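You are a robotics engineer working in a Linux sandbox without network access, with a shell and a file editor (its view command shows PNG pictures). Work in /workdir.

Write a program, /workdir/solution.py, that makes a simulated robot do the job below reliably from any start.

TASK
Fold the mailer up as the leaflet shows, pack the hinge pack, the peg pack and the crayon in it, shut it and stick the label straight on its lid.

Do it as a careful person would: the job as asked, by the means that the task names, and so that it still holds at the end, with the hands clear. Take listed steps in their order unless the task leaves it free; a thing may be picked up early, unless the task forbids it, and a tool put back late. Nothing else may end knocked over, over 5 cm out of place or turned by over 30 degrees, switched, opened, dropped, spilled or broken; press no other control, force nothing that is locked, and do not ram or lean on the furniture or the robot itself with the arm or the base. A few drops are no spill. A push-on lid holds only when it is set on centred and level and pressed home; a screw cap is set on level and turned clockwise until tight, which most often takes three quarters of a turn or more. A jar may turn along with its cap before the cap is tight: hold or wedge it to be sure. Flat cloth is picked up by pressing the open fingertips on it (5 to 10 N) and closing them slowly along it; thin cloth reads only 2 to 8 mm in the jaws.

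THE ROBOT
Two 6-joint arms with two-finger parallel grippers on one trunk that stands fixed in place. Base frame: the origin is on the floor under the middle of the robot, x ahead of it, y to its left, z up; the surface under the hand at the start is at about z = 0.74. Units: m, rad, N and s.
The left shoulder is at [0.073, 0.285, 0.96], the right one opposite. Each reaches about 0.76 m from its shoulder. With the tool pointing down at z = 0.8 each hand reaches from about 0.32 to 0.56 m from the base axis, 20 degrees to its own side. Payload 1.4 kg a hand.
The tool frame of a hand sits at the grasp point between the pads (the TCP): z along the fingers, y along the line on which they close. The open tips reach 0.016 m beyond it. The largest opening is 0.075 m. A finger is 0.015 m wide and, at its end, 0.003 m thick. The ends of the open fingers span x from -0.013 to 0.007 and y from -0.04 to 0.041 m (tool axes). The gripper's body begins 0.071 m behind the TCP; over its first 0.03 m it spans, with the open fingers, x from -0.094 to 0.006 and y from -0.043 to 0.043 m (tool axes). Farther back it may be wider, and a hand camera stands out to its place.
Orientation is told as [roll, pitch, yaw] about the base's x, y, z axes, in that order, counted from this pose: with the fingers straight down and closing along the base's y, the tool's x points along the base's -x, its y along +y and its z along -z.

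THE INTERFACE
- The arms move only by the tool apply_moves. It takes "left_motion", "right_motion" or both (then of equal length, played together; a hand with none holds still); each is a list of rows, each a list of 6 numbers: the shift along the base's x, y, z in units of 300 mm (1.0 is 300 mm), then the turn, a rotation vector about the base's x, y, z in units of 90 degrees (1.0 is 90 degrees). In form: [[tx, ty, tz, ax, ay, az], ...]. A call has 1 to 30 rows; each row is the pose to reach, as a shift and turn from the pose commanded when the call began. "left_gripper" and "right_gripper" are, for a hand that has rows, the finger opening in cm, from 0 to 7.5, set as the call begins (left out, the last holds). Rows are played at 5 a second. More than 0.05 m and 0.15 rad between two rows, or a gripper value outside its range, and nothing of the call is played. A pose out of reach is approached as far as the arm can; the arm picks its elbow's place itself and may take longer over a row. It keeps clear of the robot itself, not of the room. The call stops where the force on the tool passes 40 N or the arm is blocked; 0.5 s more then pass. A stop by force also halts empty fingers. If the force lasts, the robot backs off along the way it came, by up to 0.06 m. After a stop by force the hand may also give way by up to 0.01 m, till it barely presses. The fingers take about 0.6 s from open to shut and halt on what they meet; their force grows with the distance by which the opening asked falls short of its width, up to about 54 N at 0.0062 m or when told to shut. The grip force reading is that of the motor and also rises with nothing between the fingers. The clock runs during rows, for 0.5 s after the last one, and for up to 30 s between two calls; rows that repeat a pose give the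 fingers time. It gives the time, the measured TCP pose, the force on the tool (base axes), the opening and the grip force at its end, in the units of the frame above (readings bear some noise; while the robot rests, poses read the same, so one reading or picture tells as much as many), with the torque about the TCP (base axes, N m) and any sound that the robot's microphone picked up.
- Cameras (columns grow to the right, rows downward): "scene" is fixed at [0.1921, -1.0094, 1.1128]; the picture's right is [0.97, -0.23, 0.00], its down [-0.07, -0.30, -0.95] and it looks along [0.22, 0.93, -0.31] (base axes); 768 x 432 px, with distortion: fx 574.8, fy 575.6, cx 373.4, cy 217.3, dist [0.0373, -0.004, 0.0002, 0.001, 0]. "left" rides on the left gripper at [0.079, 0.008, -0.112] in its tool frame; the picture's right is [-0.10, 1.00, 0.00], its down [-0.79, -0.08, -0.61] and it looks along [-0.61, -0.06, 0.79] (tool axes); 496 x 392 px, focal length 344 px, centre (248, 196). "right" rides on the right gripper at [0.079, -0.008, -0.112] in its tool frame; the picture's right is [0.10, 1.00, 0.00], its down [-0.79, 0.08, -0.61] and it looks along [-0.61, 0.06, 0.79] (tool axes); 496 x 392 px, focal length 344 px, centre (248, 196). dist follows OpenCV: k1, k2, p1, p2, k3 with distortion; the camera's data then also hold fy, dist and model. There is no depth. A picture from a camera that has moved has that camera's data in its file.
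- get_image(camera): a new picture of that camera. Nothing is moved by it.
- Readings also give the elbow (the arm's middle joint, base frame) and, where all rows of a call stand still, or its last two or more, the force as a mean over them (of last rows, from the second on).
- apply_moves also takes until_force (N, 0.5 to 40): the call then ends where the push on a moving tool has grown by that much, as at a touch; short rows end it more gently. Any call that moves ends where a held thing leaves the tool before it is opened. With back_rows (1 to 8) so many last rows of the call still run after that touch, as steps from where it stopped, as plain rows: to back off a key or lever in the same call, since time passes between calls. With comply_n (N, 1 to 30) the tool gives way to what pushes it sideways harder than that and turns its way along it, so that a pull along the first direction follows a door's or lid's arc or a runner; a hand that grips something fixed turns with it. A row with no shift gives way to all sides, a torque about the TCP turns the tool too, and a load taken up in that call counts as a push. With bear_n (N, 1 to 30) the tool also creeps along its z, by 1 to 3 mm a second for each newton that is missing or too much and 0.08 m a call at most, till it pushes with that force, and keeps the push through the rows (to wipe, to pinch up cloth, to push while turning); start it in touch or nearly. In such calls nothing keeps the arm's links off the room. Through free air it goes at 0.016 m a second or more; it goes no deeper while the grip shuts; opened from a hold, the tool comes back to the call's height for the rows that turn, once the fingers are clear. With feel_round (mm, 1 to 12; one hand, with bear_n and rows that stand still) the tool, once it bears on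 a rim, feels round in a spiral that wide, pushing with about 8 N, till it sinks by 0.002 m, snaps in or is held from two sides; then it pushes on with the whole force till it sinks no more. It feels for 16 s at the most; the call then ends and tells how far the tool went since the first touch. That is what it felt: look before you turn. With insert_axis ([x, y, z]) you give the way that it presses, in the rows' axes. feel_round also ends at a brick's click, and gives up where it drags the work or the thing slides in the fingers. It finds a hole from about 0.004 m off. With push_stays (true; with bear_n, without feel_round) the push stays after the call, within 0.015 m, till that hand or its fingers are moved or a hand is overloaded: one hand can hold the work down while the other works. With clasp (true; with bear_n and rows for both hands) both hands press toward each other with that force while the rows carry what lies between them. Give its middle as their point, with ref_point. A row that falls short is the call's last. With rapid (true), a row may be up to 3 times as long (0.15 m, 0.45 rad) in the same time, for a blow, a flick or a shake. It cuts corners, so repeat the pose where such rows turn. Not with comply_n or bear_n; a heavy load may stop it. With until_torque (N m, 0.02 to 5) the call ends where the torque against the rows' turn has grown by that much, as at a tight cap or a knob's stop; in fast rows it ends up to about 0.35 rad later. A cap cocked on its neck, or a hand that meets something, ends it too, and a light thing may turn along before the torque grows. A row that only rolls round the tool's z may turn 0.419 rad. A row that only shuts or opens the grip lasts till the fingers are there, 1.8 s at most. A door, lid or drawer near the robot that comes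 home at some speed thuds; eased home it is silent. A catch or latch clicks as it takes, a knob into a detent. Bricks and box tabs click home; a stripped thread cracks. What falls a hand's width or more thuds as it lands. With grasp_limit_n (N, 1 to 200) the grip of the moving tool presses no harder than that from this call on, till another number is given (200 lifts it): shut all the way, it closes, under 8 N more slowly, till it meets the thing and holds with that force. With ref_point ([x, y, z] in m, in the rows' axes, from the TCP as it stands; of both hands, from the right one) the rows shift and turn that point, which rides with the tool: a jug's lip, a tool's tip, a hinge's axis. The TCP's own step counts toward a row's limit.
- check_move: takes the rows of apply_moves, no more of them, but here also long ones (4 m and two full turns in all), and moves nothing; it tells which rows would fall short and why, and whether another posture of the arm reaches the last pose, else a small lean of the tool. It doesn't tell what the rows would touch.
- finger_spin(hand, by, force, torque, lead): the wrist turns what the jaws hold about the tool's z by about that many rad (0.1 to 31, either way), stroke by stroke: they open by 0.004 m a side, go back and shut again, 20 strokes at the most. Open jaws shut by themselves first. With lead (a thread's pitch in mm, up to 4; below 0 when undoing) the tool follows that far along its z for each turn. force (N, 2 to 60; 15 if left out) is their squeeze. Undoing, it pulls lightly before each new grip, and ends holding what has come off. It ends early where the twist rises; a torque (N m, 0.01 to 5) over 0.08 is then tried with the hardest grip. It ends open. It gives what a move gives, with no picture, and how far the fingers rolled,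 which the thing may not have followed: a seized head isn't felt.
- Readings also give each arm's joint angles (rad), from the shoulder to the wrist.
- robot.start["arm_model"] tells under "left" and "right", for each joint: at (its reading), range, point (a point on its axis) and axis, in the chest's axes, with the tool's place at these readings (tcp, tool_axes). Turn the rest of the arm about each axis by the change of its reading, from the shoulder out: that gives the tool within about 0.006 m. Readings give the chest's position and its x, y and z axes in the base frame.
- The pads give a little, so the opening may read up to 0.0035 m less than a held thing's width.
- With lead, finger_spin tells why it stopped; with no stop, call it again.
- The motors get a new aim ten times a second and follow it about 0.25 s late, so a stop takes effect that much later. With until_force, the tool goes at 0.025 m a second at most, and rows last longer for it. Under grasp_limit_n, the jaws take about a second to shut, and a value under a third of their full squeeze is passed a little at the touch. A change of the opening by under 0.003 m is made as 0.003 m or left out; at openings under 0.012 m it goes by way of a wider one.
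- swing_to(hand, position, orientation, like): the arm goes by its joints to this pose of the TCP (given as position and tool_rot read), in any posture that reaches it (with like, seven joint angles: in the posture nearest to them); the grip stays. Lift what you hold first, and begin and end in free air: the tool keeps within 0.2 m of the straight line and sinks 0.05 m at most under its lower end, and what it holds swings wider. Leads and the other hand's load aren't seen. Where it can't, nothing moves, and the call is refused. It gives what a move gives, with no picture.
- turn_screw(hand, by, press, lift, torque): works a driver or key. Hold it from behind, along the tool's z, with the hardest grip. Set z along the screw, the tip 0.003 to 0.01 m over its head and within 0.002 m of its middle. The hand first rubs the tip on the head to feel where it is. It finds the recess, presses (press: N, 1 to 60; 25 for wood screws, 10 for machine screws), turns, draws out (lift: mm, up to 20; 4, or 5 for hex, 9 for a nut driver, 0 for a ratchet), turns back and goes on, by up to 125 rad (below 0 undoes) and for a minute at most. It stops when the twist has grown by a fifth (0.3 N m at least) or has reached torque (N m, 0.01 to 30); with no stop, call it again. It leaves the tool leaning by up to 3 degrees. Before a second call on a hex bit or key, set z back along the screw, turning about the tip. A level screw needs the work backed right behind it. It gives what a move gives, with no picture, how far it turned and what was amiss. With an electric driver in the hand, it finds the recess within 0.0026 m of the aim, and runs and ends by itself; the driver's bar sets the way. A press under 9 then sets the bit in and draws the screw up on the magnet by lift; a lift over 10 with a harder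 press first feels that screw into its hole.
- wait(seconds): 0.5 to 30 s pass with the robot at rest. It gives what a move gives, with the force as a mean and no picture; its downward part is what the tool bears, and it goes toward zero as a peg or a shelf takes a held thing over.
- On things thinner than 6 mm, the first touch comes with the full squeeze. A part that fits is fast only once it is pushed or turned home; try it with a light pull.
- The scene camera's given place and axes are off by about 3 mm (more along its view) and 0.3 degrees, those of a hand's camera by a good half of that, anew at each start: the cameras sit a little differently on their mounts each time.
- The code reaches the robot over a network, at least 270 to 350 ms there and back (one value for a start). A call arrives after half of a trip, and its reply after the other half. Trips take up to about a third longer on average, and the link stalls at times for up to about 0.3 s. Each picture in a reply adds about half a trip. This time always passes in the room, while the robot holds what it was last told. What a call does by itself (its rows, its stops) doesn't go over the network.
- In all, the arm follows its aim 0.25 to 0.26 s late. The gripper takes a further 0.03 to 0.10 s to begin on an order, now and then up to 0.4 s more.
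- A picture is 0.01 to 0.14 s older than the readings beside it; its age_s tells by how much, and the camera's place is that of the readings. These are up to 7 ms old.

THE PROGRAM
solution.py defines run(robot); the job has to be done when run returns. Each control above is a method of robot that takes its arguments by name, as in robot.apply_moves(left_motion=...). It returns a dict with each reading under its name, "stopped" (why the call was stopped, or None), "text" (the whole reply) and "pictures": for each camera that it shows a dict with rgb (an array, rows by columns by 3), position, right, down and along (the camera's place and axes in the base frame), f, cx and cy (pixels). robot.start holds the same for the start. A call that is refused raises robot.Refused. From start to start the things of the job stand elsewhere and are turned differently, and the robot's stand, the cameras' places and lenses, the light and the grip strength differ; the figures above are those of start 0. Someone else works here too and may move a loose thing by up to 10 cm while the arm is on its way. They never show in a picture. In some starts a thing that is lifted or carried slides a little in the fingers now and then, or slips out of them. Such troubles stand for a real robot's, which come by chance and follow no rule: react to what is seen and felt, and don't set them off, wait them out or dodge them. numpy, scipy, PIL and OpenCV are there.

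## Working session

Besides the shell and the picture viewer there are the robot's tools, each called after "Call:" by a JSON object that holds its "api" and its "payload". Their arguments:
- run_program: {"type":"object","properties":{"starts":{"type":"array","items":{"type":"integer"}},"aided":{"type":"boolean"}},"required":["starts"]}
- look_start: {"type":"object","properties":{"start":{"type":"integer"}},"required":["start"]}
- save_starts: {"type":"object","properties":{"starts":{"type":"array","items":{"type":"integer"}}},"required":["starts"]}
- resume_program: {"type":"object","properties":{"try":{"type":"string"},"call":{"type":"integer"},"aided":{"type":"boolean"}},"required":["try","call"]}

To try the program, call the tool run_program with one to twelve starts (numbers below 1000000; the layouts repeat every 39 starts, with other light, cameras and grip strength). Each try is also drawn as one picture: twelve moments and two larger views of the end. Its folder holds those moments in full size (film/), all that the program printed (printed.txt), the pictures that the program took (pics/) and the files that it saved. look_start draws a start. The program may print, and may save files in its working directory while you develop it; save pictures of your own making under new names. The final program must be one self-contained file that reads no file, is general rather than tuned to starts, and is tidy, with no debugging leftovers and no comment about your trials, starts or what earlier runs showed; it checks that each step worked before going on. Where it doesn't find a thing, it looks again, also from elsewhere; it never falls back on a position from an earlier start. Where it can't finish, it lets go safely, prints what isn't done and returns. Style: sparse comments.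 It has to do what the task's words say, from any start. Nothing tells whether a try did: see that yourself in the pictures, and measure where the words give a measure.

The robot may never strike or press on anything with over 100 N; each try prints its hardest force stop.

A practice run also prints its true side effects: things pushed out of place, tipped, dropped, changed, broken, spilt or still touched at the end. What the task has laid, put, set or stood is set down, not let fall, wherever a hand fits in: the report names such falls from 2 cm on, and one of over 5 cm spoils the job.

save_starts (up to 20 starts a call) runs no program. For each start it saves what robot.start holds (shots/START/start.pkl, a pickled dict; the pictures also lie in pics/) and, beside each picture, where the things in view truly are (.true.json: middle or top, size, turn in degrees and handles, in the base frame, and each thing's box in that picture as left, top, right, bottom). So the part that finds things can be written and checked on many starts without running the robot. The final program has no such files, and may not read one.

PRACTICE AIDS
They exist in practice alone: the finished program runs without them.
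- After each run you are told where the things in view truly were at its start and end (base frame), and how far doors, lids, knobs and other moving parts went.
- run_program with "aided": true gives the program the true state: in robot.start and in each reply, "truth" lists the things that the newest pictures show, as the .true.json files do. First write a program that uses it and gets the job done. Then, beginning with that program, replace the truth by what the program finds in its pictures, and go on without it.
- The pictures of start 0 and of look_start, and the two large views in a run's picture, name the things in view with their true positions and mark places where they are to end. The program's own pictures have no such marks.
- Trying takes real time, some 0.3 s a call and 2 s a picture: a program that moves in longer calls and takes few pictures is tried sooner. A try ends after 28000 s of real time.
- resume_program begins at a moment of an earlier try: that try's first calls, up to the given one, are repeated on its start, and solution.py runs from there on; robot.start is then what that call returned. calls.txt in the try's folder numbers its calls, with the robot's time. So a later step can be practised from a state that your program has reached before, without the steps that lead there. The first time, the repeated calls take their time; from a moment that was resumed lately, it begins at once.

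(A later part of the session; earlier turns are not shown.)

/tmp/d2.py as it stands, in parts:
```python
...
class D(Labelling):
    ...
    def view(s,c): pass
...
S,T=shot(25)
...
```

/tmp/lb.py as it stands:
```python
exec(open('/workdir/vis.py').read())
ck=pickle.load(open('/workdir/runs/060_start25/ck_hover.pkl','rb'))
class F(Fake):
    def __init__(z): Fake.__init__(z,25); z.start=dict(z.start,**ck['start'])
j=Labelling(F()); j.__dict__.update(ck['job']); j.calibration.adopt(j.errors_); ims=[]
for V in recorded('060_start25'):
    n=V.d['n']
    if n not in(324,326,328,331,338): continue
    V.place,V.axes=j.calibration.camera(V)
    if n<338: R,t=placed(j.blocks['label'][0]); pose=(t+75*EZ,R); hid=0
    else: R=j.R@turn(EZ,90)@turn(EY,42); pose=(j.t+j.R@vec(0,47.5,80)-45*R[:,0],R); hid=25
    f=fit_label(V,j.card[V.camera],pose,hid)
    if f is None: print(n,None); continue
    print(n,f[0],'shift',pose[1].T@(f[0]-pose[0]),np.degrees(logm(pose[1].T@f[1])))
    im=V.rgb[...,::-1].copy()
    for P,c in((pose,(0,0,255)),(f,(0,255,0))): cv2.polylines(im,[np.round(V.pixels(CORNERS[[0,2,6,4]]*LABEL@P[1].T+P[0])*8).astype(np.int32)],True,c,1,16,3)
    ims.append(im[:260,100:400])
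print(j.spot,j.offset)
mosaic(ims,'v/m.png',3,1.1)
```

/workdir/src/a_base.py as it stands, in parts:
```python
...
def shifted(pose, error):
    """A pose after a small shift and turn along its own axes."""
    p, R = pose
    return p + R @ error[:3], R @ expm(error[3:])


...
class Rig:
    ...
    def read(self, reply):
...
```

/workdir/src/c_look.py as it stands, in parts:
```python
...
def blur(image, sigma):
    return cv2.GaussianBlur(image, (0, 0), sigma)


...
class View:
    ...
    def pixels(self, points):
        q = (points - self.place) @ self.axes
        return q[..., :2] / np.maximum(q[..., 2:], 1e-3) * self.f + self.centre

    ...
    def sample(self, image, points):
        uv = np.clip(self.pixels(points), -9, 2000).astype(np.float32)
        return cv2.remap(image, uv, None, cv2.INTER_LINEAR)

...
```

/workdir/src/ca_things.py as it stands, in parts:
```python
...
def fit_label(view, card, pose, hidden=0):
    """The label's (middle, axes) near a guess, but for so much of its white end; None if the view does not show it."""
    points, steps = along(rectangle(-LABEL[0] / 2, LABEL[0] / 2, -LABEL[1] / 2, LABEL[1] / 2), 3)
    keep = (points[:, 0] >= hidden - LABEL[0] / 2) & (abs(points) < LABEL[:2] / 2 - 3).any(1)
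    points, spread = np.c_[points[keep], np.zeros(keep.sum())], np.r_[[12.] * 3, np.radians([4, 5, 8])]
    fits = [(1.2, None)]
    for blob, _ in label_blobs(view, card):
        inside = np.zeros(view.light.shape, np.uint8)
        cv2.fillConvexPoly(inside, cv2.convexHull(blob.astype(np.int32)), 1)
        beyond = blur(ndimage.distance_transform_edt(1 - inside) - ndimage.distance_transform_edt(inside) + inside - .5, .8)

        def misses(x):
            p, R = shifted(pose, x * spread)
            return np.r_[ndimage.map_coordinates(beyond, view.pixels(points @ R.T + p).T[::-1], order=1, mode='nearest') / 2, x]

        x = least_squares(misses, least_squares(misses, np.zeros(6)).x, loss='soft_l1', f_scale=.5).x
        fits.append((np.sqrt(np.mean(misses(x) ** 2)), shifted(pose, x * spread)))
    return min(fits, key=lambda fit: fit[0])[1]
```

```bash
cd /workdir && cat dev.py load.py; cat sm lg
```

```text
# development hooks: exec'd after the src parts
import os, pickle, time, glob
np.set_printoptions(precision=1, suppress=True, linewidth=220)
SHORT = {'front wall':'front','back wall':'back','lid':'lid','tuck flap':'tuck','outer wall':'outer','wall top':'top','inner wall':'inner','lid wing':'wing','front ear':'front ear','back ear':'back ear'}
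def tname(n):
    w = n.split()[1:]
    if w[0] in HANDS: return (SHORT[' '.join(w[1:])], -1 if w[0]=='left' else 1)
    return SHORT[' '.join(w)]
def abbr(k): return k[0].upper() if isinstance(k,str) else ''.join(w[0] for w in k[0].split())+'LR'[k[1]>0]
class Spy:
    """wraps the robot: logs, keeps truth"""
    def __init__(s, robot, n=0):
        s.r=robot; s.start=robot.start; s.Refused=robot.Refused; s.n=n; s.T={}; s.seen=[]; s.tag=''; s.job=None; s.stage=None
        s.f=open('log.txt','a'); s.rec=open('rec.pkl','ab'); s.note(robot.start); s.t0=time.time()
    def log(s,*a): print(*a,file=s.f,flush=True)
    def note(s,r):
        t=r.get('truth') or []
        if isinstance(t,dict): t=t['things']
        s.seen=[x['name'] for x in t]
        for x in t: s.T[x['name']]=x
    def angles(s): return {tname(n):x['now'] for n,x in s.T.items() if n.startswith('mailer') and 'now' in x}
    def box(s):
        m=s.T['mailer']; return turn(EZ,m['yaw']),vec(m['centre'][0]*1e3,m['centre'][1]*1e3,740)
    def state(s):
        if 'mailer' not in s.T: return ''
        m=s.T['mailer']
        if s.angles().get('lid',0)>85: return ''
        return ('' if 'mailer' in s.seen else '?')+f"M{m['centre'][0]*1e3:.0f},{m['centre'][1]*1e3:.0f},{m['yaw']:.0f}"+(f"t{m['tilt']}" if m.get('tilt') else '')+' '+' '.join(abbr(tname(n))+('' if n in s.seen else '?')+f"={x['now']:.0f}" for n,x in s.T.items() if n.startswith('mailer') and 'now' in x and abs(x['now'])>1.9 and not('ear' in n and 83<x['now']<93) and not(s.angles().get(('outer',-1),0)>88 and s.angles().get(('top',-1),0)>80 and re.search('outer|top|inner',n)))
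    def __getattr__(s,name):
        f=getattr(s.r,name)
        def call(**k):
            r=f(**k); s.n+=1; s.note(r); j=s.job
            d=dict(n=s.n,name=name,tag=s.tag,T=dict(s.T),seen=s.seen,r={x:y for x,y in r.items() if x not in('pictures','text','truth')})
            if j is not None: d['aim']={h:a.aim for h,a in j.rig.arm.items()}; d['box']=(j.R,j.t)
            if name=='get_image':
                pickle.dump(dict(d,pic=r['pictures'][k['camera']],last={x:y for x,y in j.rig.reply.items() if x not in('pictures','text','truth')}),open(f"p{s.n:03d}_{k['camera']}.pkl",'wb'))
                s.log(s.n,'img',k['camera'],s.state())
            else:
                out=[]
                for h in HANDS:
                    if h+'_motion' not in k or j is None: continue
                    R=Rotation.from_euler('xyz',r[h+'_tool_rot']).as_matrix()@TOOL_DOWN; p=np.array(r[h+'_position'])*1e3
                    p,R=j.rig.arm[h].true((p,R),np.array(r[h+'_joint angles'])[JOINTS]); a=j.rig.arm[h].aim; I=lambda v:','.join(f'{x:.0f}' for x in v)
                    out.append(f"{h[0].upper()}({I(j.R.T@(p+R@TIP-j.t))}) d({I(j.R.T@(p+R@TIP-a[0]-a[1]@TIP))}) F({I(j.R.T@r[h+'_force'])}) g{r[h+'_gripper_width']*1e3:.0f}")
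                extra=[f'{x}: {r[x]}'[:160] for x in r if x not in KNOWN and not x.startswith('stopped') and 'allow' not in x and 'mean' not in x]
                st=re.sub(r'stopped in row (\d+) \((.)\w+ hand\): (the )?',r'STOP\1\2 ',r['stopped'] or '')[:48]
                if name!='swing_to': s.log(s.n,s.tag,f"t{r['t']:.0f}",*out,st,*[e.replace(' hand out of reach, approached as far as the arm can',' OUT OF REACH')[:30] for e in extra],s.state())
                pickle.dump(d,s.rec); s.rec.flush()
            s.tag=''
            return r
        return call
KNOWN={'stopped','stops so far','text','t','chest position','chest axes','pictures','truth','arm_model'}|{h+'_'+x for h in HANDS for x in('position','tool_rot','force','wrist_torque','gripper_width','grasp_force','joint angles','elbow')}
def save(job,name):
    spy=job.rig.robot; rig=job.rig
    d={k:v for k,v in job.__dict__.items() if k not in('rig','blank','wireframe','calibration','views')}; d['errors_']=job.calibration.errors
    pickle.dump(dict(job=d,arms={h:a.__dict__ for h,a in rig.arm.items()},n=spy.n,T=spy.T,start={k:v for k,v in spy.start.items() if k in('arm_model','chest position')}),open(f'ck_{name}.pkl','wb'))
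    spy.log(f'== {name} at call {spy.n}, real {time.time()-spy.t0:.0f}s')
def which(robot):
    if robot.start['t']<1: return ()
    q=np.r_[robot.start['left_joint angles'],robot.start['right_joint angles']][[0,1,3,4,5,6,7,8,10,11,12,13]]; found=[]
    for f in sorted(glob.glob('/workdir/runs/*/ck_*.pkl'))[::-1][:400]:
        c=pickle.load(open(f,'rb'))
        if 'q' in c['arms']['left']: found.append((abs(np.r_[c['arms']['left']['q'],c['arms']['right']['q']]-q).max(),f.split('/')[-2],f.split('ck_')[1][:-4]))
    print(min(found)); return min(found)[1:]
def begin(robot,cls,run=None,name=None,n=None):
    if run is None:
        spy=Spy(robot); job=cls(spy); spy.job=job; return job
    c=pickle.load(open(f'/workdir/runs/{run}/ck_{name}.pkl','rb'))
    spy=Spy(robot,c['n']); spy.stage=name; spy.log('resumed',run,name); spy.start=dict(robot.start,**c['start']); spy.T=dict(c['T'],**spy.T)
    job=cls(spy); spy.job=job; job.__dict__.update(c['job']); job.calibration.errors=job.errors_; job.calibration.adopt(job.errors_)
    for h,a in job.rig.arm.items():
        a.__dict__.update(c['arms'][h])
        if 'sent' not in c['arms'][h]: a.sent=a.aim
    if n: spy.n=n; job.rig.read(robot.start); [job.rig.halt(h) for h in HANDS]
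    return job
def known_errors(j,start):
    for h,e in pickle.load(open(f'/workdir/v/errors_{start}.pkl','rb')).items():
        a=j.rig.arm[h]; a.offset,a.sag,a.stand,a.mount=e; a.aim=a.true(a.sent,a.q)
    j.rig.read(j.rig.reply)

# ---- hand geometry, for the dry run and the viewer
FINGER=np.array([(7,16),(-3,16),(-13,3),(-40,-24),(-60,-40),(-90,-55),(-94,-71),(6,-71)],float)
def thick(z): return np.interp(z,[-71,-65,-5,16],[27,27,6,3])
def boxpts(x0,x1,y0,y1,z0,z1): return np.array([(x,y,z) for x in(x0,x1) for y in(y0,y1) for z in(z0,z1)],float)
def hand_parts(w):
    parts={}
    for sg in(-1,1):
        for nm,idx in (('tip',[0,1,2,-1]),('fin',None)):
            F=np.array([(7,16),(-3,16),(-13,3),(-21,-5),(7,-5)],float) if nm=='tip' else np.array([(7,-5),(-21,-5),(-40,-24),(-60,-40),(-60,-71),(6,-71)],float)
            parts[nm+'-+'[sg>0]]=np.array([(x,sg*min(w/2+t,43),z) for x,z in F for t in(0,thick(z))])
    parts['body']=boxpts(-94,6,-43,43,-101,-60)
    parts['motor']=boxpts(-72,-15,-29,29,-190,-90); parts['wrist']=boxpts(-125,-60,-29,29,-200,-140)
    parts['boom']=boxpts(-15,80,-6,6,-128,-116); parts['cam']=boxpts(74,104,-20,20,-136,-106)
    return parts
def hull_dist(A,B):
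    from scipy.optimize import nnls
    M=(A[:,None]-B[None]).reshape(-1,3); W=1e4
    x,_=nnls(np.vstack([M.T,np.full(len(M),W)]),np.r_[0,0,0,W],maxiter=2000); return np.linalg.norm(M.T@x)
def panel_pts(angles,R,t):
    return {k:(np.c_[np.array(PANELS[k][3],float),np.full(len(PANELS[k][3]),1.5)]@Q.T+u)@R.T+t for k,(Q,u) in fold(angles).items()}
def world_parts(p,R,w): return {k:v@R.T+p for k,v in hand_parts(w).items()}
def near(A,B,lim):
    ca,cb=A.mean(0),B.mean(0)
    if np.linalg.norm(ca-cb)>np.linalg.norm(A-ca,axis=1).max()+np.linalg.norm(B-cb,axis=1).max()+lim: return 99
    return hull_dist(A,B)
PLATFORM=boxpts(-200,163,-450,450,770,858)
def clearance(hands,angles,R,t,lim=8):
    H={h:world_parts(*x) for h,x in hands.items()}; P=panel_pts(angles,R,t); out={}
    for h in H:
        for k,A in H[h].items():
            if A[:,2].min()-740<lim and k[:3] not in('tip',): out[f'{h[0]}.{k}/table']=A[:,2].min()-740
            d=near(A,PLATFORM,20)
            if d<20: out[f'{h[0]}.{k}/platform']=d
            for n,B in P.items():
                if k[:3] in('tip','fin') and B[:,2].max()<745: continue
                d=near(A,B,lim)-1.5
                if d<lim: out[f'{h[0]}.{k}/{abbr(n)}']=d
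    if len(H)==2:
        for k,A in H['left'].items():
            for k2,B in H['right'].items():
                d=near(A,B,20)
                if d<20: out[f'l.{k}/r.{k2}']=d
    return out
def draw(hands,angles,R,t,views=((0,0),(90,0),(0,90)),size=300,scale=.55,title=''):
    from scipy.spatial import ConvexHull
    faces=[(v,(110,160,205) if isinstance(k,str) else (130,190,225)) for k,v in panel_pts(angles,R,t).items()]
    for h,x in hands.items():
        for k,A in world_parts(*x).items():
            c=ConvexHull(A,qhull_options='QJ')
            for sx,e in zip(c.simplices,c.equations): faces.append((A[sx],tuple(int(v*(.65+.35*abs(e[:3]@unit([.3,.5,.8])))) for v in((220,110,110) if h=='left' else (110,190,110)))))
    ims=[]
    for az,el in views:
        Q=R@turn(EZ,az); fwd=Q@vec(0,cos(el),-sin(el)); right=Q@EX; up=np.cross(right,fwd)
        im=np.full((size,size,3),255,np.uint8); c0=t+R@vec(0,20,0 if el>60 else 110)
        for v,col in sorted(faces,key=lambda f:-(f[0]@fwd).mean()+(1e4*-1 if f[0][:,2].max()<744 and el>0 else 0)):
            uv=np.round((np.c_[(v-c0)@right,-(v-c0)@up]*scale+size/2)*8).astype(np.int32)
            cv2.fillPoly(im,[uv],col,cv2.LINE_AA,3)
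            if len(v)>3: cv2.polylines(im,[uv],True,(0,0,90),1,cv2.LINE_AA,3)
        ims.append(im)
    im=np.hstack(ims); cv2.putText(im,title,(3,12),0,.45,(0,0,0),1); return im
class Fake:
    class Refused(Exception): pass
    def __init__(s,start,c=(345,0,-90)):
        S=pickle.load(open(f'/workdir/shots/{start}/start.pkl','rb')); s.start=S; s.t=0
        s.arm={h:Arm(S['arm_model'][h],vec(0,0,960)) for h in HANDS}
        s.pose={h:(np.array(S[h+'_position'])*1e3,Rotation.from_euler('xyz',S[h+'_tool_rot']).as_matrix()@TOOL_DOWN) for h in HANDS}
        s.w={h:75. for h in HANDS}; s.R=turn(EZ,c[2]); s.c=vec(c[0],c[1],740); s.angles={}; s.tag=''; s.ims=[]; s.n=0; s.check=True; s.Tt={}
    def log(s,*a):
        if 'level' not in a[0]: print(*a)
    def box(s): return s.R,s.c
    def state(s): return ""
    def hands(s): return {h:(*s.pose[h],s.w[h]) for h in HANDS}
    def reply(s):
        r=dict(s.start,t=s.t); del r['arm_model']
        for h in HANDS:
            p,R=s.pose[h]; r[h+'_position']=p/1e3; r[h+'_tool_rot']=Rotation.from_matrix(R@TOOL_DOWN).as_euler('xyz'); r[h+'_gripper_width']=s.w[h]/1e3; r[h+'_force']=[0,0,28]
        return r
    def apply_moves(s,**k):
        p0=dict(s.pose); worst={}; marg={}; s.n+=1
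        for h in HANDS: s.w[h]=k.get(h+'_gripper',s.w[h]/10)*10
        N=len(k.get('left_motion') or k['right_motion'])
        for i in range(N):
            for h in HANDS:
                if h+'_motion' not in k: continue
                row=np.array(k[h+'_motion'][i]); s.pose[h]=(p0[h][0]+row[:3]*300,expm(row[3:]*np.pi/2)@p0[h][1])
                marg[h]=min(marg.get(h,9),s.arm[h].inverse(*s.pose[h])[1])
            if s.check:
                for x,d in clearance(s.hands(),s.angles,s.R,s.c).items(): worst[x]=min(worst.get(x,99),d)
        s.t+=N*.2+.85
        print(s.n,s.tag,f't{s.t:.0f}',' '.join(f'{h[0]}:{np.degrees(m):.0f}' for h,m in marg.items()),' '.join(f'{x}={d:.0f}' for x,d in worst.items())); s.tag=''
        return s.reply()
    def wait(s,seconds): s.t+=seconds; return s.reply()
    def get_image(s,camera): return dict(pictures={camera:None})
    def snap(s,title='',**k): s.ims.append(draw(s.hands(),s.angles,s.R,s.c,title=title,**k))
def sheet(ims,out,cols=2):
    ims=list(ims)
    while len(ims)%cols: ims.append(np.full_like(ims[0],255))
    cv2.imwrite(out,np.vstack([np.hstack(ims[i:i+cols]) for i in range(0,len(ims),cols)]))

class Watch:
    """dev mixin: compares what the program believes with the truth; CHEAT lets the truth win"""
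    def off(s): return getattr(s,'offset',np.zeros(3))
    def true_spot(s):
        m=s.rig.robot.T['mailer']; return vec(m['centre'][0]*1e3,m['centre'][1]*1e3,m['yaw'])+s.off()
    def aided(s): return 'mailer' in s.rig.robot.T
    def find_blank(s,views,moved=True):
        ok=super().find_blank(views,moved)
        if s.aided(): s.offset=s.off()+wrap(s.spot-s.true_spot()); s.rig.robot.log('   BLANK',s.spot,'offset',s.offset)
        return ok
    def sight(s,name,views):
        ok=super().sight(name,views); T=s.rig.robot.T.get(name)
        if ok and T:
            e=s.blocks[name][0]-s.off()*(1,1,0)-(*np.array(T['centre'][:2])*1e3,T['yaw']); e[2]=wrap(e[2],180)
            if len(views)==1 or abs(e).max()>6: s.rig.robot.log('   SIGHT',name,e,s.blocks[name][1])
        return ok
    def look(s,*a,**k):
        before=s.spot.copy(),dict(s.angles); r=super().look(*a,**k); spy=s.rig.robot
        if s.aided():
            e=s.spot-s.true_spot(); e[2]=wrap(e[2]); spy.log('   LOOK err',e,'moved',s.spot-before[0],f'score {s.score:.2f}','!!!'*bool(abs(e).max()>3.5))
            pickle.dump(dict(n=spy.n,views=[(v.camera,v.place,v.axes) for v in s.views],before=before,truth=(s.true_spot(),spy.angles()),card=s.card),open(f'look_{spy.n:03d}.pkl','wb'))
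            if CHEAT and abs(e).max()>5: s.spot=s.spot-e
        return r
    def measure(s,name,*a,**k):
        v=super().measure(name,*a,**k); spy=s.rig.robot
        if s.aided():
            t=spy.angles().get(name,0); spy.log('   MEASURE',abbr(name),f'{v:.0f} true {t:.0f}','!!!'*bool(abs(v-t)>6))
            if CHEAT and abs(v-t)>3: v=s.angles[name]=t
        else: spy.log('   MEASURE',abbr(name),f'{v:.0f}')
        return v
    def report(s):
        spy=s.rig.robot
        if not s.aided(): return
        R,t=spy.box(); out=[]
        for n in list(SIZES)+['label']:
            T=spy.T[n]; out.append(f"{n[:5]}({','.join(f'{v:.0f}' for v in R.T@(np.array(T['centre'])*1e3-t))}) y{wrap(T['yaw']-spy.T['mailer']['yaw'],180):.0f} t{T['tilt']}")
        spy.log('   CHECK',*out)
CHEAT=False
import glob as _g
def load(ns, parts='abcdefghijk'):
    for f in sorted(_g.glob('/workdir/src/*.py')):
        if f.split('/')[-1][0] in parts: exec(compile(open(f).read(), f, 'exec'), ns)
    exec(compile(open('/workdir/dev.py').read(), 'dev.py', 'exec'), ns)
#!/bin/bash
# sm RUN: one-screen summary of each try
for d in /workdir/runs/$1*; do echo "## ${d##*/}: strokes $(grep -c stroke $d/log.txt) stops $(grep -c STOP $d/log.txt) reach $(grep -c 'OUT OF' $d/log.txt)"; grep -E '^==|MEASURE|!!!|TROUBLE|Error|clicks|CHECK' $d/log.txt | sed -E 's/== (\w+) at call ([0-9]+).*/[\1 \2]/; s/ +MEASURE //; s/ true /\//; s/ +/ /g' | tr '\n' ';' | cut -c1-${2:-700}; echo; done
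#!/bin/bash
# lg run [from line] [cols]; hides the walls that are locked
for d in /workdir/runs/$1*; do echo $d; tail -n +${2:-1} $d/log.txt | sed -E 's/stopped in row [0-9]+ \([a-z]+ hand\): the held thing left the tool; the commanded pose is now the( measured one)?/LEFT/g' | if [ -z "$ALL" ]; then sed -E 's/ (t|i|o|fe|be)[LR]\??=(8[5-9]|9[0-5])//g'; else cat; fi | cut -c1-${3:-220}; done
```

```bash
cd /workdir && cat runs/060_start25/log.txt | cut -c1-220; cat /tmp/lb2.py; cat pp.py; tail -40 runs/059_start25/log.txt | cut -c1-200
```

```text
resumed 059_start25 shut
   choice (50, 150, 0.15) 10
322 aside t795 L(-344,-93,169) d(-1,1,-1) F(0,1,-0) g0  
323 over t799 R(334,54,153) d(-2,0,3) F(-0,-1,0) g75  
324 img right 
(array([ 564. , -333.7,  351. ]), array([90., 60., 75.])) {'name': 'label', 'centre': [0.552, -0.335, 0.815], 'size': [0.06, 0.09, 0.0], 'yaw': -100.0, 'tilt': 0, 'foot_top_z': [0.814, 0.816]}
325 before t806 R(326,32,126) d(1,1,1) F(-0,-0,1) g32  
326 img right 
327 near t808 R(330,48,77) d(-0,-2,0) F(0,-0,0) g32  
328 img right 
329 img scene 
330 in t811 R(338,78,83) d(0,-0,2) F(-1,0,1) g32  
331 img right 
332 pinch t813 R(339,80,86) d(1,1,6) F(-1,-0,1) g0  
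333 img right 
334 pull t818 R(325,33,157) d(-0,2,-0) F(1,1,0) g0  
335 img right 
336 carry t823 R(-0,-12,136) d(-0,1,2) F(0,0,1) g0  
337 watch t828 L(-57,39,155) d(-2,-1,0) F(-0,-1,-0) g0  
338 img left 
339 img scene 
340 img right 
{'name': 'label', 'centre': [0.425, -0.001, 0.851], 'size': [0.06, 0.09, 0.0], 'yaw': -84.0, 'tilt': 41, 'foot_top_z': [0.821, 0.88]}
== hover at call 340, real 66s
exec(open('/tmp/lb.py').read().split('for V in')[0])
V=[V for V in recorded('060_start25') if V.d['n']==338][0]; V.place,V.axes=j.calibration.camera(V)
l,r,y=V.colours(j.card['left'],.7)
for u,v in((270,60),(300,70),(330,80),(360,85),(300,150),(245,50),(400,30),(150,100)): print(u,v,np.round([l[v,u],r[v,u],y[v,u]],2).tolist())
for b,band in label_blobs(V,j.card['left']): print(len(b),len(band),b.min(0),b.max(0))
print(j.R.T@(V.place-j.t),j.R.T@V.axes[:,2]*10)
import sys,pickle,glob,cv2,numpy as np
# p.py cols scale run:call ...
ims=[]
for a in sys.argv[3:]:
    run,ns=a.split(':')
    for n in ns.split(','):
        for f in glob.glob(f'/workdir/runs/{run}/p{int(n):03d}_*.pkl'):
            im=np.ascontiguousarray(pickle.load(open(f,'rb'))['pic']['rgb'][...,::-1])
            if im.shape[1]>600: im=np.ascontiguousarray(im[30:422,150:646])
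            cv2.putText(im,a.split(':')[0][-7:]+' '+n,(3,16),0,.55,(0,255,255),2); ims.append(cv2.resize(im,None,fx=float(sys.argv[2]),fy=float(sys.argv[2]),interpolation=cv2.INTER_AREA))
c=int(sys.argv[1])
while len(ims)%c: ims.append(ims[0]*0)
cv2.imwrite('/workdir/v/m.png',np.vstack([np.hstack(ims[i:i+c]) for i in range(0,len(ims),c)]))
   LOOK err [ 0.9 -0.6 -0.1] moved [15.4 -1.6  5.6] score 1.61 
   MEASURE L 91 true 92 
== shut at call 321, real 1221s
   choice (50, 150, 0.15) 10
322 aside t804 L(-345,-91,170) d(-2,2,-0) F(1,2,0) g0  ?M411,-1,-84 tR=84 iR=95 feL?=90 oR=90 beR?=90 feR?=90 oL=90 tL=86 F=89 iL=93 beL?=90 wL=103 B?=91 L=92 T=88 wR=103
323 over t808 R(333,54,153) d(-2,-0,3) F(-1,-1,-0) g75  ?M411,-1,-84 tR=84 iR=95 feL?=90 oR=90 beR?=90 feR?=90 oL=90 tL=86 F=89 iL=93 beL?=90 wL=103 B?=91 L=92 T=88 wR=103
324 img right ?M411,-1,-84 tR=84 iR=95 feL?=90 oR=90 beR?=90 feR?=90 oL=90 tL=86 F=89 iL=93 beL?=90 wL=103 B?=91 L=92 T=88 wR?=103
   way 3.2943933561489396 (55, 0, -1) (55, 0, -1)
325 near t815 R(330,47,76) d(-0,-3,-1) F(-0,-0,1) g21  ?M411,-1,-84 tR=84 iR=95 feL?=90 oR=90 beR?=90 feR?=90 oL=90 tL=86 F=89 iL=93 beL?=90 wL=103 B?=91 L=92 T=88 wR?=103
326 in t817 R(338,79,78) d(0,-0,2) F(-0,-1,-2) g21  ?M411,-1,-84 tR=84 iR=95 feL?=90 oR=90 beR?=90 feR?=90 oL=90 tL=86 F=89 iL=93 beL?=90 wL=103 B?=91 L=92 T=88 wR?=103
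327 pinch t818 R(338,84,87) d(0,5,11) F(-1,-2,2) g0  ?M411,-1,-84 tR=84 iR=95 feL?=90 oR=90 beR?=90 feR?=90 oL=90 tL=86 F=89 iL=93 beL?=90 wL=103 B?=91 L=92 T=88 wR?=103
328 pull t823 R(325,34,157) d(1,2,-0) F(1,1,-0) g0  ?M411,-1,-84 tR=84 iR=95 feL?=90 oR=90 beR?=90 feR?=90 oL=90 tL=86 F=89 iL=93 beL?=90 wL=103 B?=91 L=92 T=88 wR?=103
329 carry t827 R(-3,-7,119) d(-1,0,2) F(-0,0,0) g0  ?M411,-1,-84 tR=84 iR=95 feL?=90 oR=90 beR?=90 feR?=90 oL=90 tL=86 F=89 iL=93 beL?=90 wL=103 B?=91 L=92 T=88 wR?=103
330 img left ?M411,-1,-84 tR=84 iR=95 feL?=90 oR=90 beR?=90 feR?=90 oL=90 tL=86 F=89 iL=93 beL?=90 wL?=103 B?=91 L=92 T?=88 wR?=103
331 img scene ?M411,-1,-84 tR=84 iR=95 feL?=90 oR=90 beR?=90 feR?=90 oL=90 tL=86 F=89 iL=93 beL?=90 wL?=103 B?=91 L=92 T?=88 wR?=103
332 touch t831 L(-92,25,130) d(-2,0,0) F(-1,-1,-0) g0 R(-1,-7,118) d(-1,1,0) F(-1,-0,0) g0  ?M411,-1,-84 tR=84 iR=95 feL?=90 oR=90 beR?=90 feR?=90 oL=90 tL=86 F=89 iL=93 beL?=90 wL?=103 B?=91 L=92 T?=
333 arc t836 R(-1,-23,73) d(-1,2,5) F(-0,0,1) g0  ?M411,-1,-84 tR=84 iR=95 feL?=90 oR=90 beR?=90 feR?=90 oL=90 tL=86 F=89 iL=93 beL?=90 wL?=103 B?=91 L=92 T?=88 wR?=103
334 press t839 L(-1,27,63) d(9,9,22) F(-1,-0,6) g0  ?M411,-1,-84 tR=84 iR=95 feL?=90 oR=90 beR?=90 feR?=90 oL=90 tL=86 F=89 iL=93 beL?=90 wL?=103 B?=91 L=92 T?=88 wR?=103
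335 open t841 R(-1,-22,73) d(-1,0,0) F(-1,0,0) g10  ?M411,-1,-84 tR=84 iR=95 feL?=90 oR=90 beR?=90 feR?=90 oL=90 tL=86 F=89 iL=93 beL?=90 wL?=103 B?=91 L=92 T?=88 wR?=103
336 away t844 R(0,-66,109) d(0,1,-3) F(0,0,-0) g10  ?M411,-1,-84 tR=84 iR=95 feL?=90 oR=90 beR?=90 feR?=90 oL=90 tL=86 F=89 iL=93 beL?=90 wL?=103 B?=91 L=92 T?=88 wR?=103
337 off t846 L(-1,26,111) d(-0,-1,-2) F(-1,-0,-2) g0 R(120,-68,131) d(0,-1,-2) F(-1,1,-1) g10  ?M411,-1,-84 tR=84 iR=95 feL?=90 oR=90 beR?=90 feR?=90 oL=90 tL=86 F=89 iL=93 beL?=90 wL?=103 B?=91 L=92 
338 look t851 L(-192,-69,169) d(3,1,-1) F(1,0,-0) g0 R(196,-70,170) d(1,0,-0) F(0,-1,-0) g0  ?M411,-1,-84 tR=84 iR=95 feL?=90 oR=90 beR?=90 feR?=90 oL=90 tL=86 F=89 iL=93 beL?=90 wL?=103 B?=91 L=92 T?
339 img left ?M411,-1,-84 tR=84 iR=95 feL?=90 oR=90 beR?=90 feR?=90 oL=90 tL=86 F=89 iL=93 beL?=90 wL=103 B?=91 L=92 T=88 wR?=103
340 img right ?M411,-1,-84 tR=84 iR=95 feL?=90 oR=90 beR?=90 feR?=90 oL=90 tL=86 F=89 iL=93 beL?=90 wL=103 B?=91 L=92 T=88 wR=103
341 img scene ?M411,-1,-84 tR=84 iR=95 feL?=90 oR=90 beR?=90 feR?=90 oL=90 tL=86 F=89 iL=93 beL?=90 wL=103 B?=91 L=92 T=88 wR=103
   LOOK err [ 1.5  0.4 -0.4] moved [ 0.6  1.  -0.3] score 1.64 
342 aside t856 R(316,-161,168) d(2,2,-2) F(-0,0,0) g0  ?M411,-1,-84 tR=84 iR=95 feL?=90 oR=90 beR?=90 feR?=90 oL=90 tL=86 F=89 iL=93 beL?=90 wL=103 B?=91 L=92 T=88 wR=103
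343 over t860 L(-0,40,89) d(-0,0,4) F(-1,-1,1) g34  ?M411,-1,-84 tR=84 iR=95 feL?=90 oR=90 beR?=90 feR?=90 oL=90 tL=86 F=89 iL=93 beL?=90 wL=103 B?=91 L=92 T=88 wR=103
344 dab t863 L(-2,40,70) d(-2,0,-2) F(2,2,-0) g34  ?M411,-1,-84 tR=84 iR=95 feL?=90 oR=90 beR?=90 feR?=90 oL=90 tL=86 F=89 iL=93 beL?=90 wL=103 B?=91 L=92 T=88 wR=103
345 dab t866 L(-1,21,69) d(-1,0,-3) F(1,1,1) g34  ?M411,-1,-84 tR=84 iR=95 feL?=90 oR=90 beR?=90 feR?=90 oL=90 tL=86 F=89 iL=93 beL?=90 wL=103 B?=91 L=92 T=88 wR=103
346 dab t869 L(-0,1,68) d(-0,-1,-4) F(2,2,-0) g34  ?M411,-1,-84 tR=84 iR=95 feL?=90 oR=90 beR?=90 feR?=90 oL=90 tL=86 F=89 iL=93 beL?=90 wL=103 B?=91 L=92 T=88 wR=103
347 dab t872 L(-1,-18,67) d(-1,-1,-5) F(-1,-1,-0) g34  ?M411,-1,-84 tR=84 iR=95 feL?=90 oR=90 beR?=90 feR?=90 oL=90 tL=86 F=89 iL=93 beL?=90 wL=103 B?=91 L=92 T=88 wR=103
348 dab t875 L(-4,-37,65) d(-4,-1,-7) F(0,-0,-2) g34  ?M411,-1,-84 tR=84 iR=95 feL?=90 oR=90 beR?=90 feR?=90 oL=90 tL=86 F=89 iL=93 beL?=90 wL=103 B?=91 L=92 T=88 wR=103
349 look t879 L(-194,-68,169) d(1,2,-1) F(1,0,-1) g0 R(195,-70,170) d(0,0,-0) F(1,0,-0) g0  ?M411,-1,-84 tR=84 iR=95 feL?=90 oR=90 beR?=90 feR?=90 oL=90 tL=86 F=89 iL=93 beL?=90 wL=103 B?=91 L=92 T=88
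350 img left ?M411,-1,-84 tR=84 iR=95 feL?=90 oR=90 beR?=90 feR?=90 oL=90 tL=86 F=89 iL=93 beL?=90 wL=103 B?=91 L=92 T=88 wR=103
351 img right ?M411,-1,-84 tR=84 iR=95 feL?=90 oR=90 beR?=90 feR?=90 oL=90 tL=86 F=89 iL=93 beL?=90 wL=103 B?=91 L=92 T=88 wR=103
352 img scene ?M411,-1,-84 tR=84 iR=95 feL?=90 oR=90 beR?=90 feR?=90 oL=90 tL=86 F=89 iL=93 beL?=90 wL=103 B?=91 L=92 T=88 wR=103
   LOOK err [ 0.9  0.4 -0.4] moved [-0.6  0.   0. ] score 1.62 
== done at call 352, real 1388s
   CHECK hinge(-43,-0,13) y-90 t0 peg p(10,-3,12) y89 t0 crayo(57,-3,12) y-89 t0 label(1,10,59) y0 t3
```

```bash
cd /workdir && python pp.py 3 0.9 060_start25:328,331,335,338,339,340 && cat /tmp/lb.py
```

```text
exec(open('/workdir/vis.py').read())
ck=pickle.load(open('/workdir/runs/060_start25/ck_hover.pkl','rb'))
class F(Fake):
    def __init__(z): Fake.__init__(z,25); z.start=dict(z.start,**ck['start'])
j=Labelling(F()); j.__dict__.update(ck['job']); j.calibration.adopt(j.errors_); ims=[]
for V in recorded('060_start25'):
    n=V.d['n']
    if n not in(324,326,328,331,338): continue
    V.place,V.axes=j.calibration.camera(V)
    if n<338: R,t=placed(j.blocks['label'][0]); pose=(t+75*EZ,R); hid=0
    else: R=j.R@turn(EZ,90)@turn(EY,42); pose=(j.t+j.R@vec(0,47.5,80)-45*R[:,0],R); hid=25
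    f=fit_label(V,j.card[V.camera],pose,hid)
    if f is None: print(n,None); continue
    print(n,f[0],'shift',pose[1].T@(f[0]-pose[0]),np.degrees(logm(pose[1].T@f[1])))
    im=V.rgb[...,::-1].copy()
    for P,c in((pose,(0,0,255)),(f,(0,255,0))): cv2.polylines(im,[np.round(V.pixels(CORNERS[[0,2,6,4]]*LABEL@P[1].T+P[0])*8).astype(np.int32)],True,c,1,16,3)
    ims.append(im[:260,100:400])
print(j.spot,j.offset)
mosaic(ims,'v/m.png',3,1.1)
```

View /workdir/v/m.png

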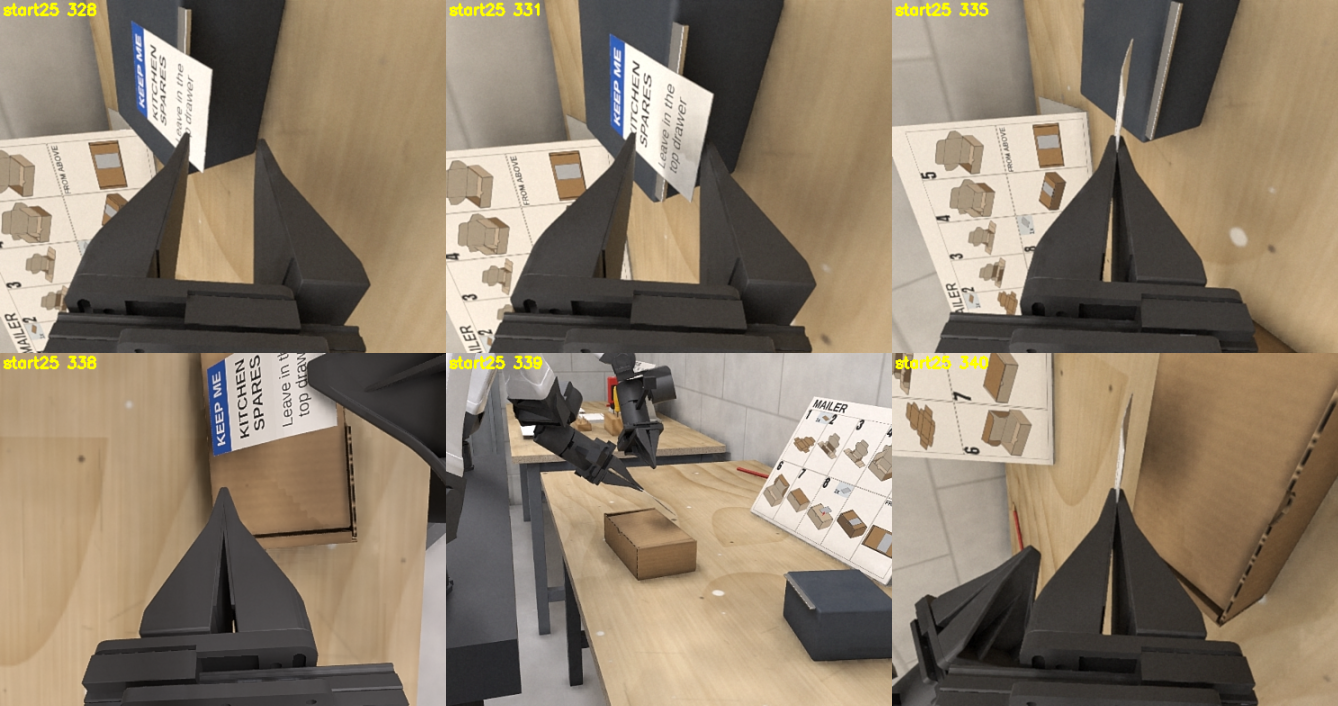

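```bash
cd /workdir && python - <<'EOF'
import re
p='src/ca_things.py'; s=open(p).read()
s=s.replace("""        beyond = blur(ndimage.distance_transform_edt(1 - inside) - ndimage.distance_transform_edt(inside) + inside - .5, .8)

        def misses(x):
            p, R = shifted(pose, x * spread)
            return np.r_[ndimage.map_coordinates(beyond, view.pixels(points @ R.T + p).T[::-1], order=1, mode='nearest') / 2, x]
""","""        beyond = blur(ndimage.distance_transform_edt(1 - inside) - ndimage.distance_transform_edt(inside) + inside - .5, .8)
        seen = points[view.sample(np.ones_like(beyond), points[None] @ pose[1].T + pose[0])[0] > .99]

        def misses(x):
            p, R = shifted(pose, x * spread)
            return np.r_[ndimage.map_coordinates(beyond, view.pixels(seen @ R.T + p).T[::-1], order=1, mode='nearest') / 2, x]
""")
open(p,'w').write(s)
EOF
python /tmp/lb.py; cat vis.py | head -40; cat /tmp/d2.py
```

```text
324 [ 558.7 -333.5  821.8] shift [-5.2 -0.7  6.8] [-0.3  0.5 -0.7]
326 [ 557.5 -332.8  819.1] shift [-6.5 -0.1  4.1] [ 0.9 -0.3 -0.1]
328 [ 560.4 -333.9  816.8] shift [-3.5 -0.8  1.8] [ 0.6 -1.  -0.4]
331 [ 560.7 -334.   816.9] shift [-3.2 -0.8  1.9] [ 1.2 -0.3 -0.3]
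338 [442.7  -2.9 847. ] shift [ 8.8 -4.1  3.7] [-4.8 15.  -4.9]
[419.4  -1.3 -83.9] [7.5 0.3 0.2]
import sys,json; sys.path.insert(0,'/workdir')
from load import load; load(globals())
def shot(s):
    S=pickle.load(open(f'/workdir/shots/{s}/start.pkl','rb')); T={}
    for g in glob.glob(f'/workdir/shots/{s}/pics/*.true.json'):
        t=json.load(open(g)); t=t['things'] if isinstance(t,dict) else t
        for x in t: T[x['name']]=x
    return S,T
def boxof(T): m=T['mailer']; return turn(EZ,m['yaw']),vec(m['centre'][0]*1e3,m['centre'][1]*1e3,740)
def mosaic(ims,out,cols,scale=1):
    ims=[cv2.resize(np.clip(i if i.ndim==3 else np.dstack([i]*3),0,255).astype(np.uint8),None,fx=scale,fy=scale,interpolation=cv2.INTER_AREA) for i in ims]
    H=max(i.shape[0] for i in ims); W=max(i.shape[1] for i in ims)
    sheet([cv2.copyMakeBorder(i,0,H-i.shape[0],0,W-i.shape[1],0) for i in ims],out,cols)
def recorded(run):
    out=[]
    for f in sorted(glob.glob(f'/workdir/runs/{run}/p[0-9]*_*.pkl'),key=lambda f:int(f.split('/p')[-1].split('_')[0])):
        d=pickle.load(open(f,'rb')); c=f[:-4].split('_')[-1]
        V=View(d['pic'],c,np.array(d['last'][c+'_joint angles'])[JOINTS] if c in HANDS else None); V.d=d; out.append(V)
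    return out
def cards(Vs,spot):
    R,t=placed(spot); P=np.array([(x,y,3) for x in np.arange(-80,81,8) for y in np.arange(-100,200,8)],float)[None]@R.T+t; out={}
    for c in('scene',)+HANDS:
        X=np.vstack([V.sample(np.dstack([V.light,V.red,V.yellow,V.brown]),P)[0] for V in Vs if V.camera==c]); out[c]=np.median(X[X[:,3]>.99,:3],0)
    return out
def overlay(W,V,spot,angles,zoom=1):
    R,t=placed(spot); P,_=W.visible(angles,R.T@(V.place-t)); im=V.rgb[...,::-1].copy(); im[V.clear<.5]//=2; uv=V.pixels(P@R.T+t)
    if V.camera=='scene':
        c=np.clip(V.pixels(t+30*EZ)-(124,110),0,(768-248,432-196)).astype(int); im=cv2.resize(im[c[1]:c[1]+196,c[0]:c[0]+248],None,fx=2,fy=2,interpolation=cv2.INTER_CUBIC); uv=(uv-c+.5)*2-.5
    for u in uv:
        if abs(u).max()<900: cv2.circle(im,tuple(np.round(u*8).astype(int)),6,(255,255,0),-1,16,3)
    return im
def true_angles(T): return {tname(n):x['now'] for n,x in T.items() if n.startswith('mailer') and 'now' in x}
exec(open('/workdir/vis.py').read())
import io,contextlib,re
class D(Labelling):
    dry=1
    def look(s,*sides,sway=0,guesses=({},)):
        sides=sides or tuple(HAND); s.angles.update(guesses[6 if len(guesses)>8 else 0]); s.rig.robot.angles=s.angles
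        s.go('look',{HAND[x]:0 for x in sides},**{HAND[x]:s.lookout(x) for x in sides}); s.note_box()
    def measure(s,n,*a): return s.angles.setdefault(n,0)
    def view(s,c): pass
    def sight(s,*a): return True
    def sight_label(s): return True
    def seat(s,*a): super().seat(*a); s.rig.clicks+=2
    def go(s,tag='',grip=None,**k):
        if grip and tag in('pinch','close'): grip={h:w or (5 if tag=='close' else 2.5) for h,w in grip.items()}
        if tag=='grip': grip={h:s.w for h in grip}
        return super().go(tag,grip,**k)
    def run(s,S,path,tag='',grip=None,**k): return s.go(tag,None if grip is None else {S.hand:grip},**{S.hand:path},**k)
Arm.loaded=lambda s,p,R,f,pt:(p,R)
c=vec(*map(float,sys.argv[1:4])); F=Fake(25,c); j=D(F); j.spot=c; F.check=False
S,T=shot(25)
for n in SIZES: j.blocks[n]=(vec(*np.array(T[n]['centre'][:2])*1e3,T[n]['yaw']),SIZES[n])
L=T['label']; j.blocks['label']=(vec(*np.array(L['centre'][:2])*1e3,L['yaw']+90),LABEL+FEEDER*EZ)
o=io.StringIO()
try:
  with contextlib.redirect_stdout(o):
    j.look(); F.check=True; F.angles=j.angles
    j.back_ears(); j.front_wall(); j.front_ears(); j.raise_back(True); j.side_walls(); F.R,F.c=j.R,j.t
    for n in PACKING: j.w=SIZES[n][1]; j.pack(n)
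    j.shut(); j.label(); j.turn_box(20)
except Exception:
    import traceback; traceback.print_exc()
seen=set()
for l in o.getvalue().splitlines():
    w=l.split()
    if not w[0].isdigit(): continue
    bad=[x for x in w if '=' in x and '.tip' not in x and '.fin' not in x and x not in seen or re.match(r'[lr]:(-|\d$)',x)]; seen=set(w)
    if bad: print(*w[:2],*bad)
print(l)
```

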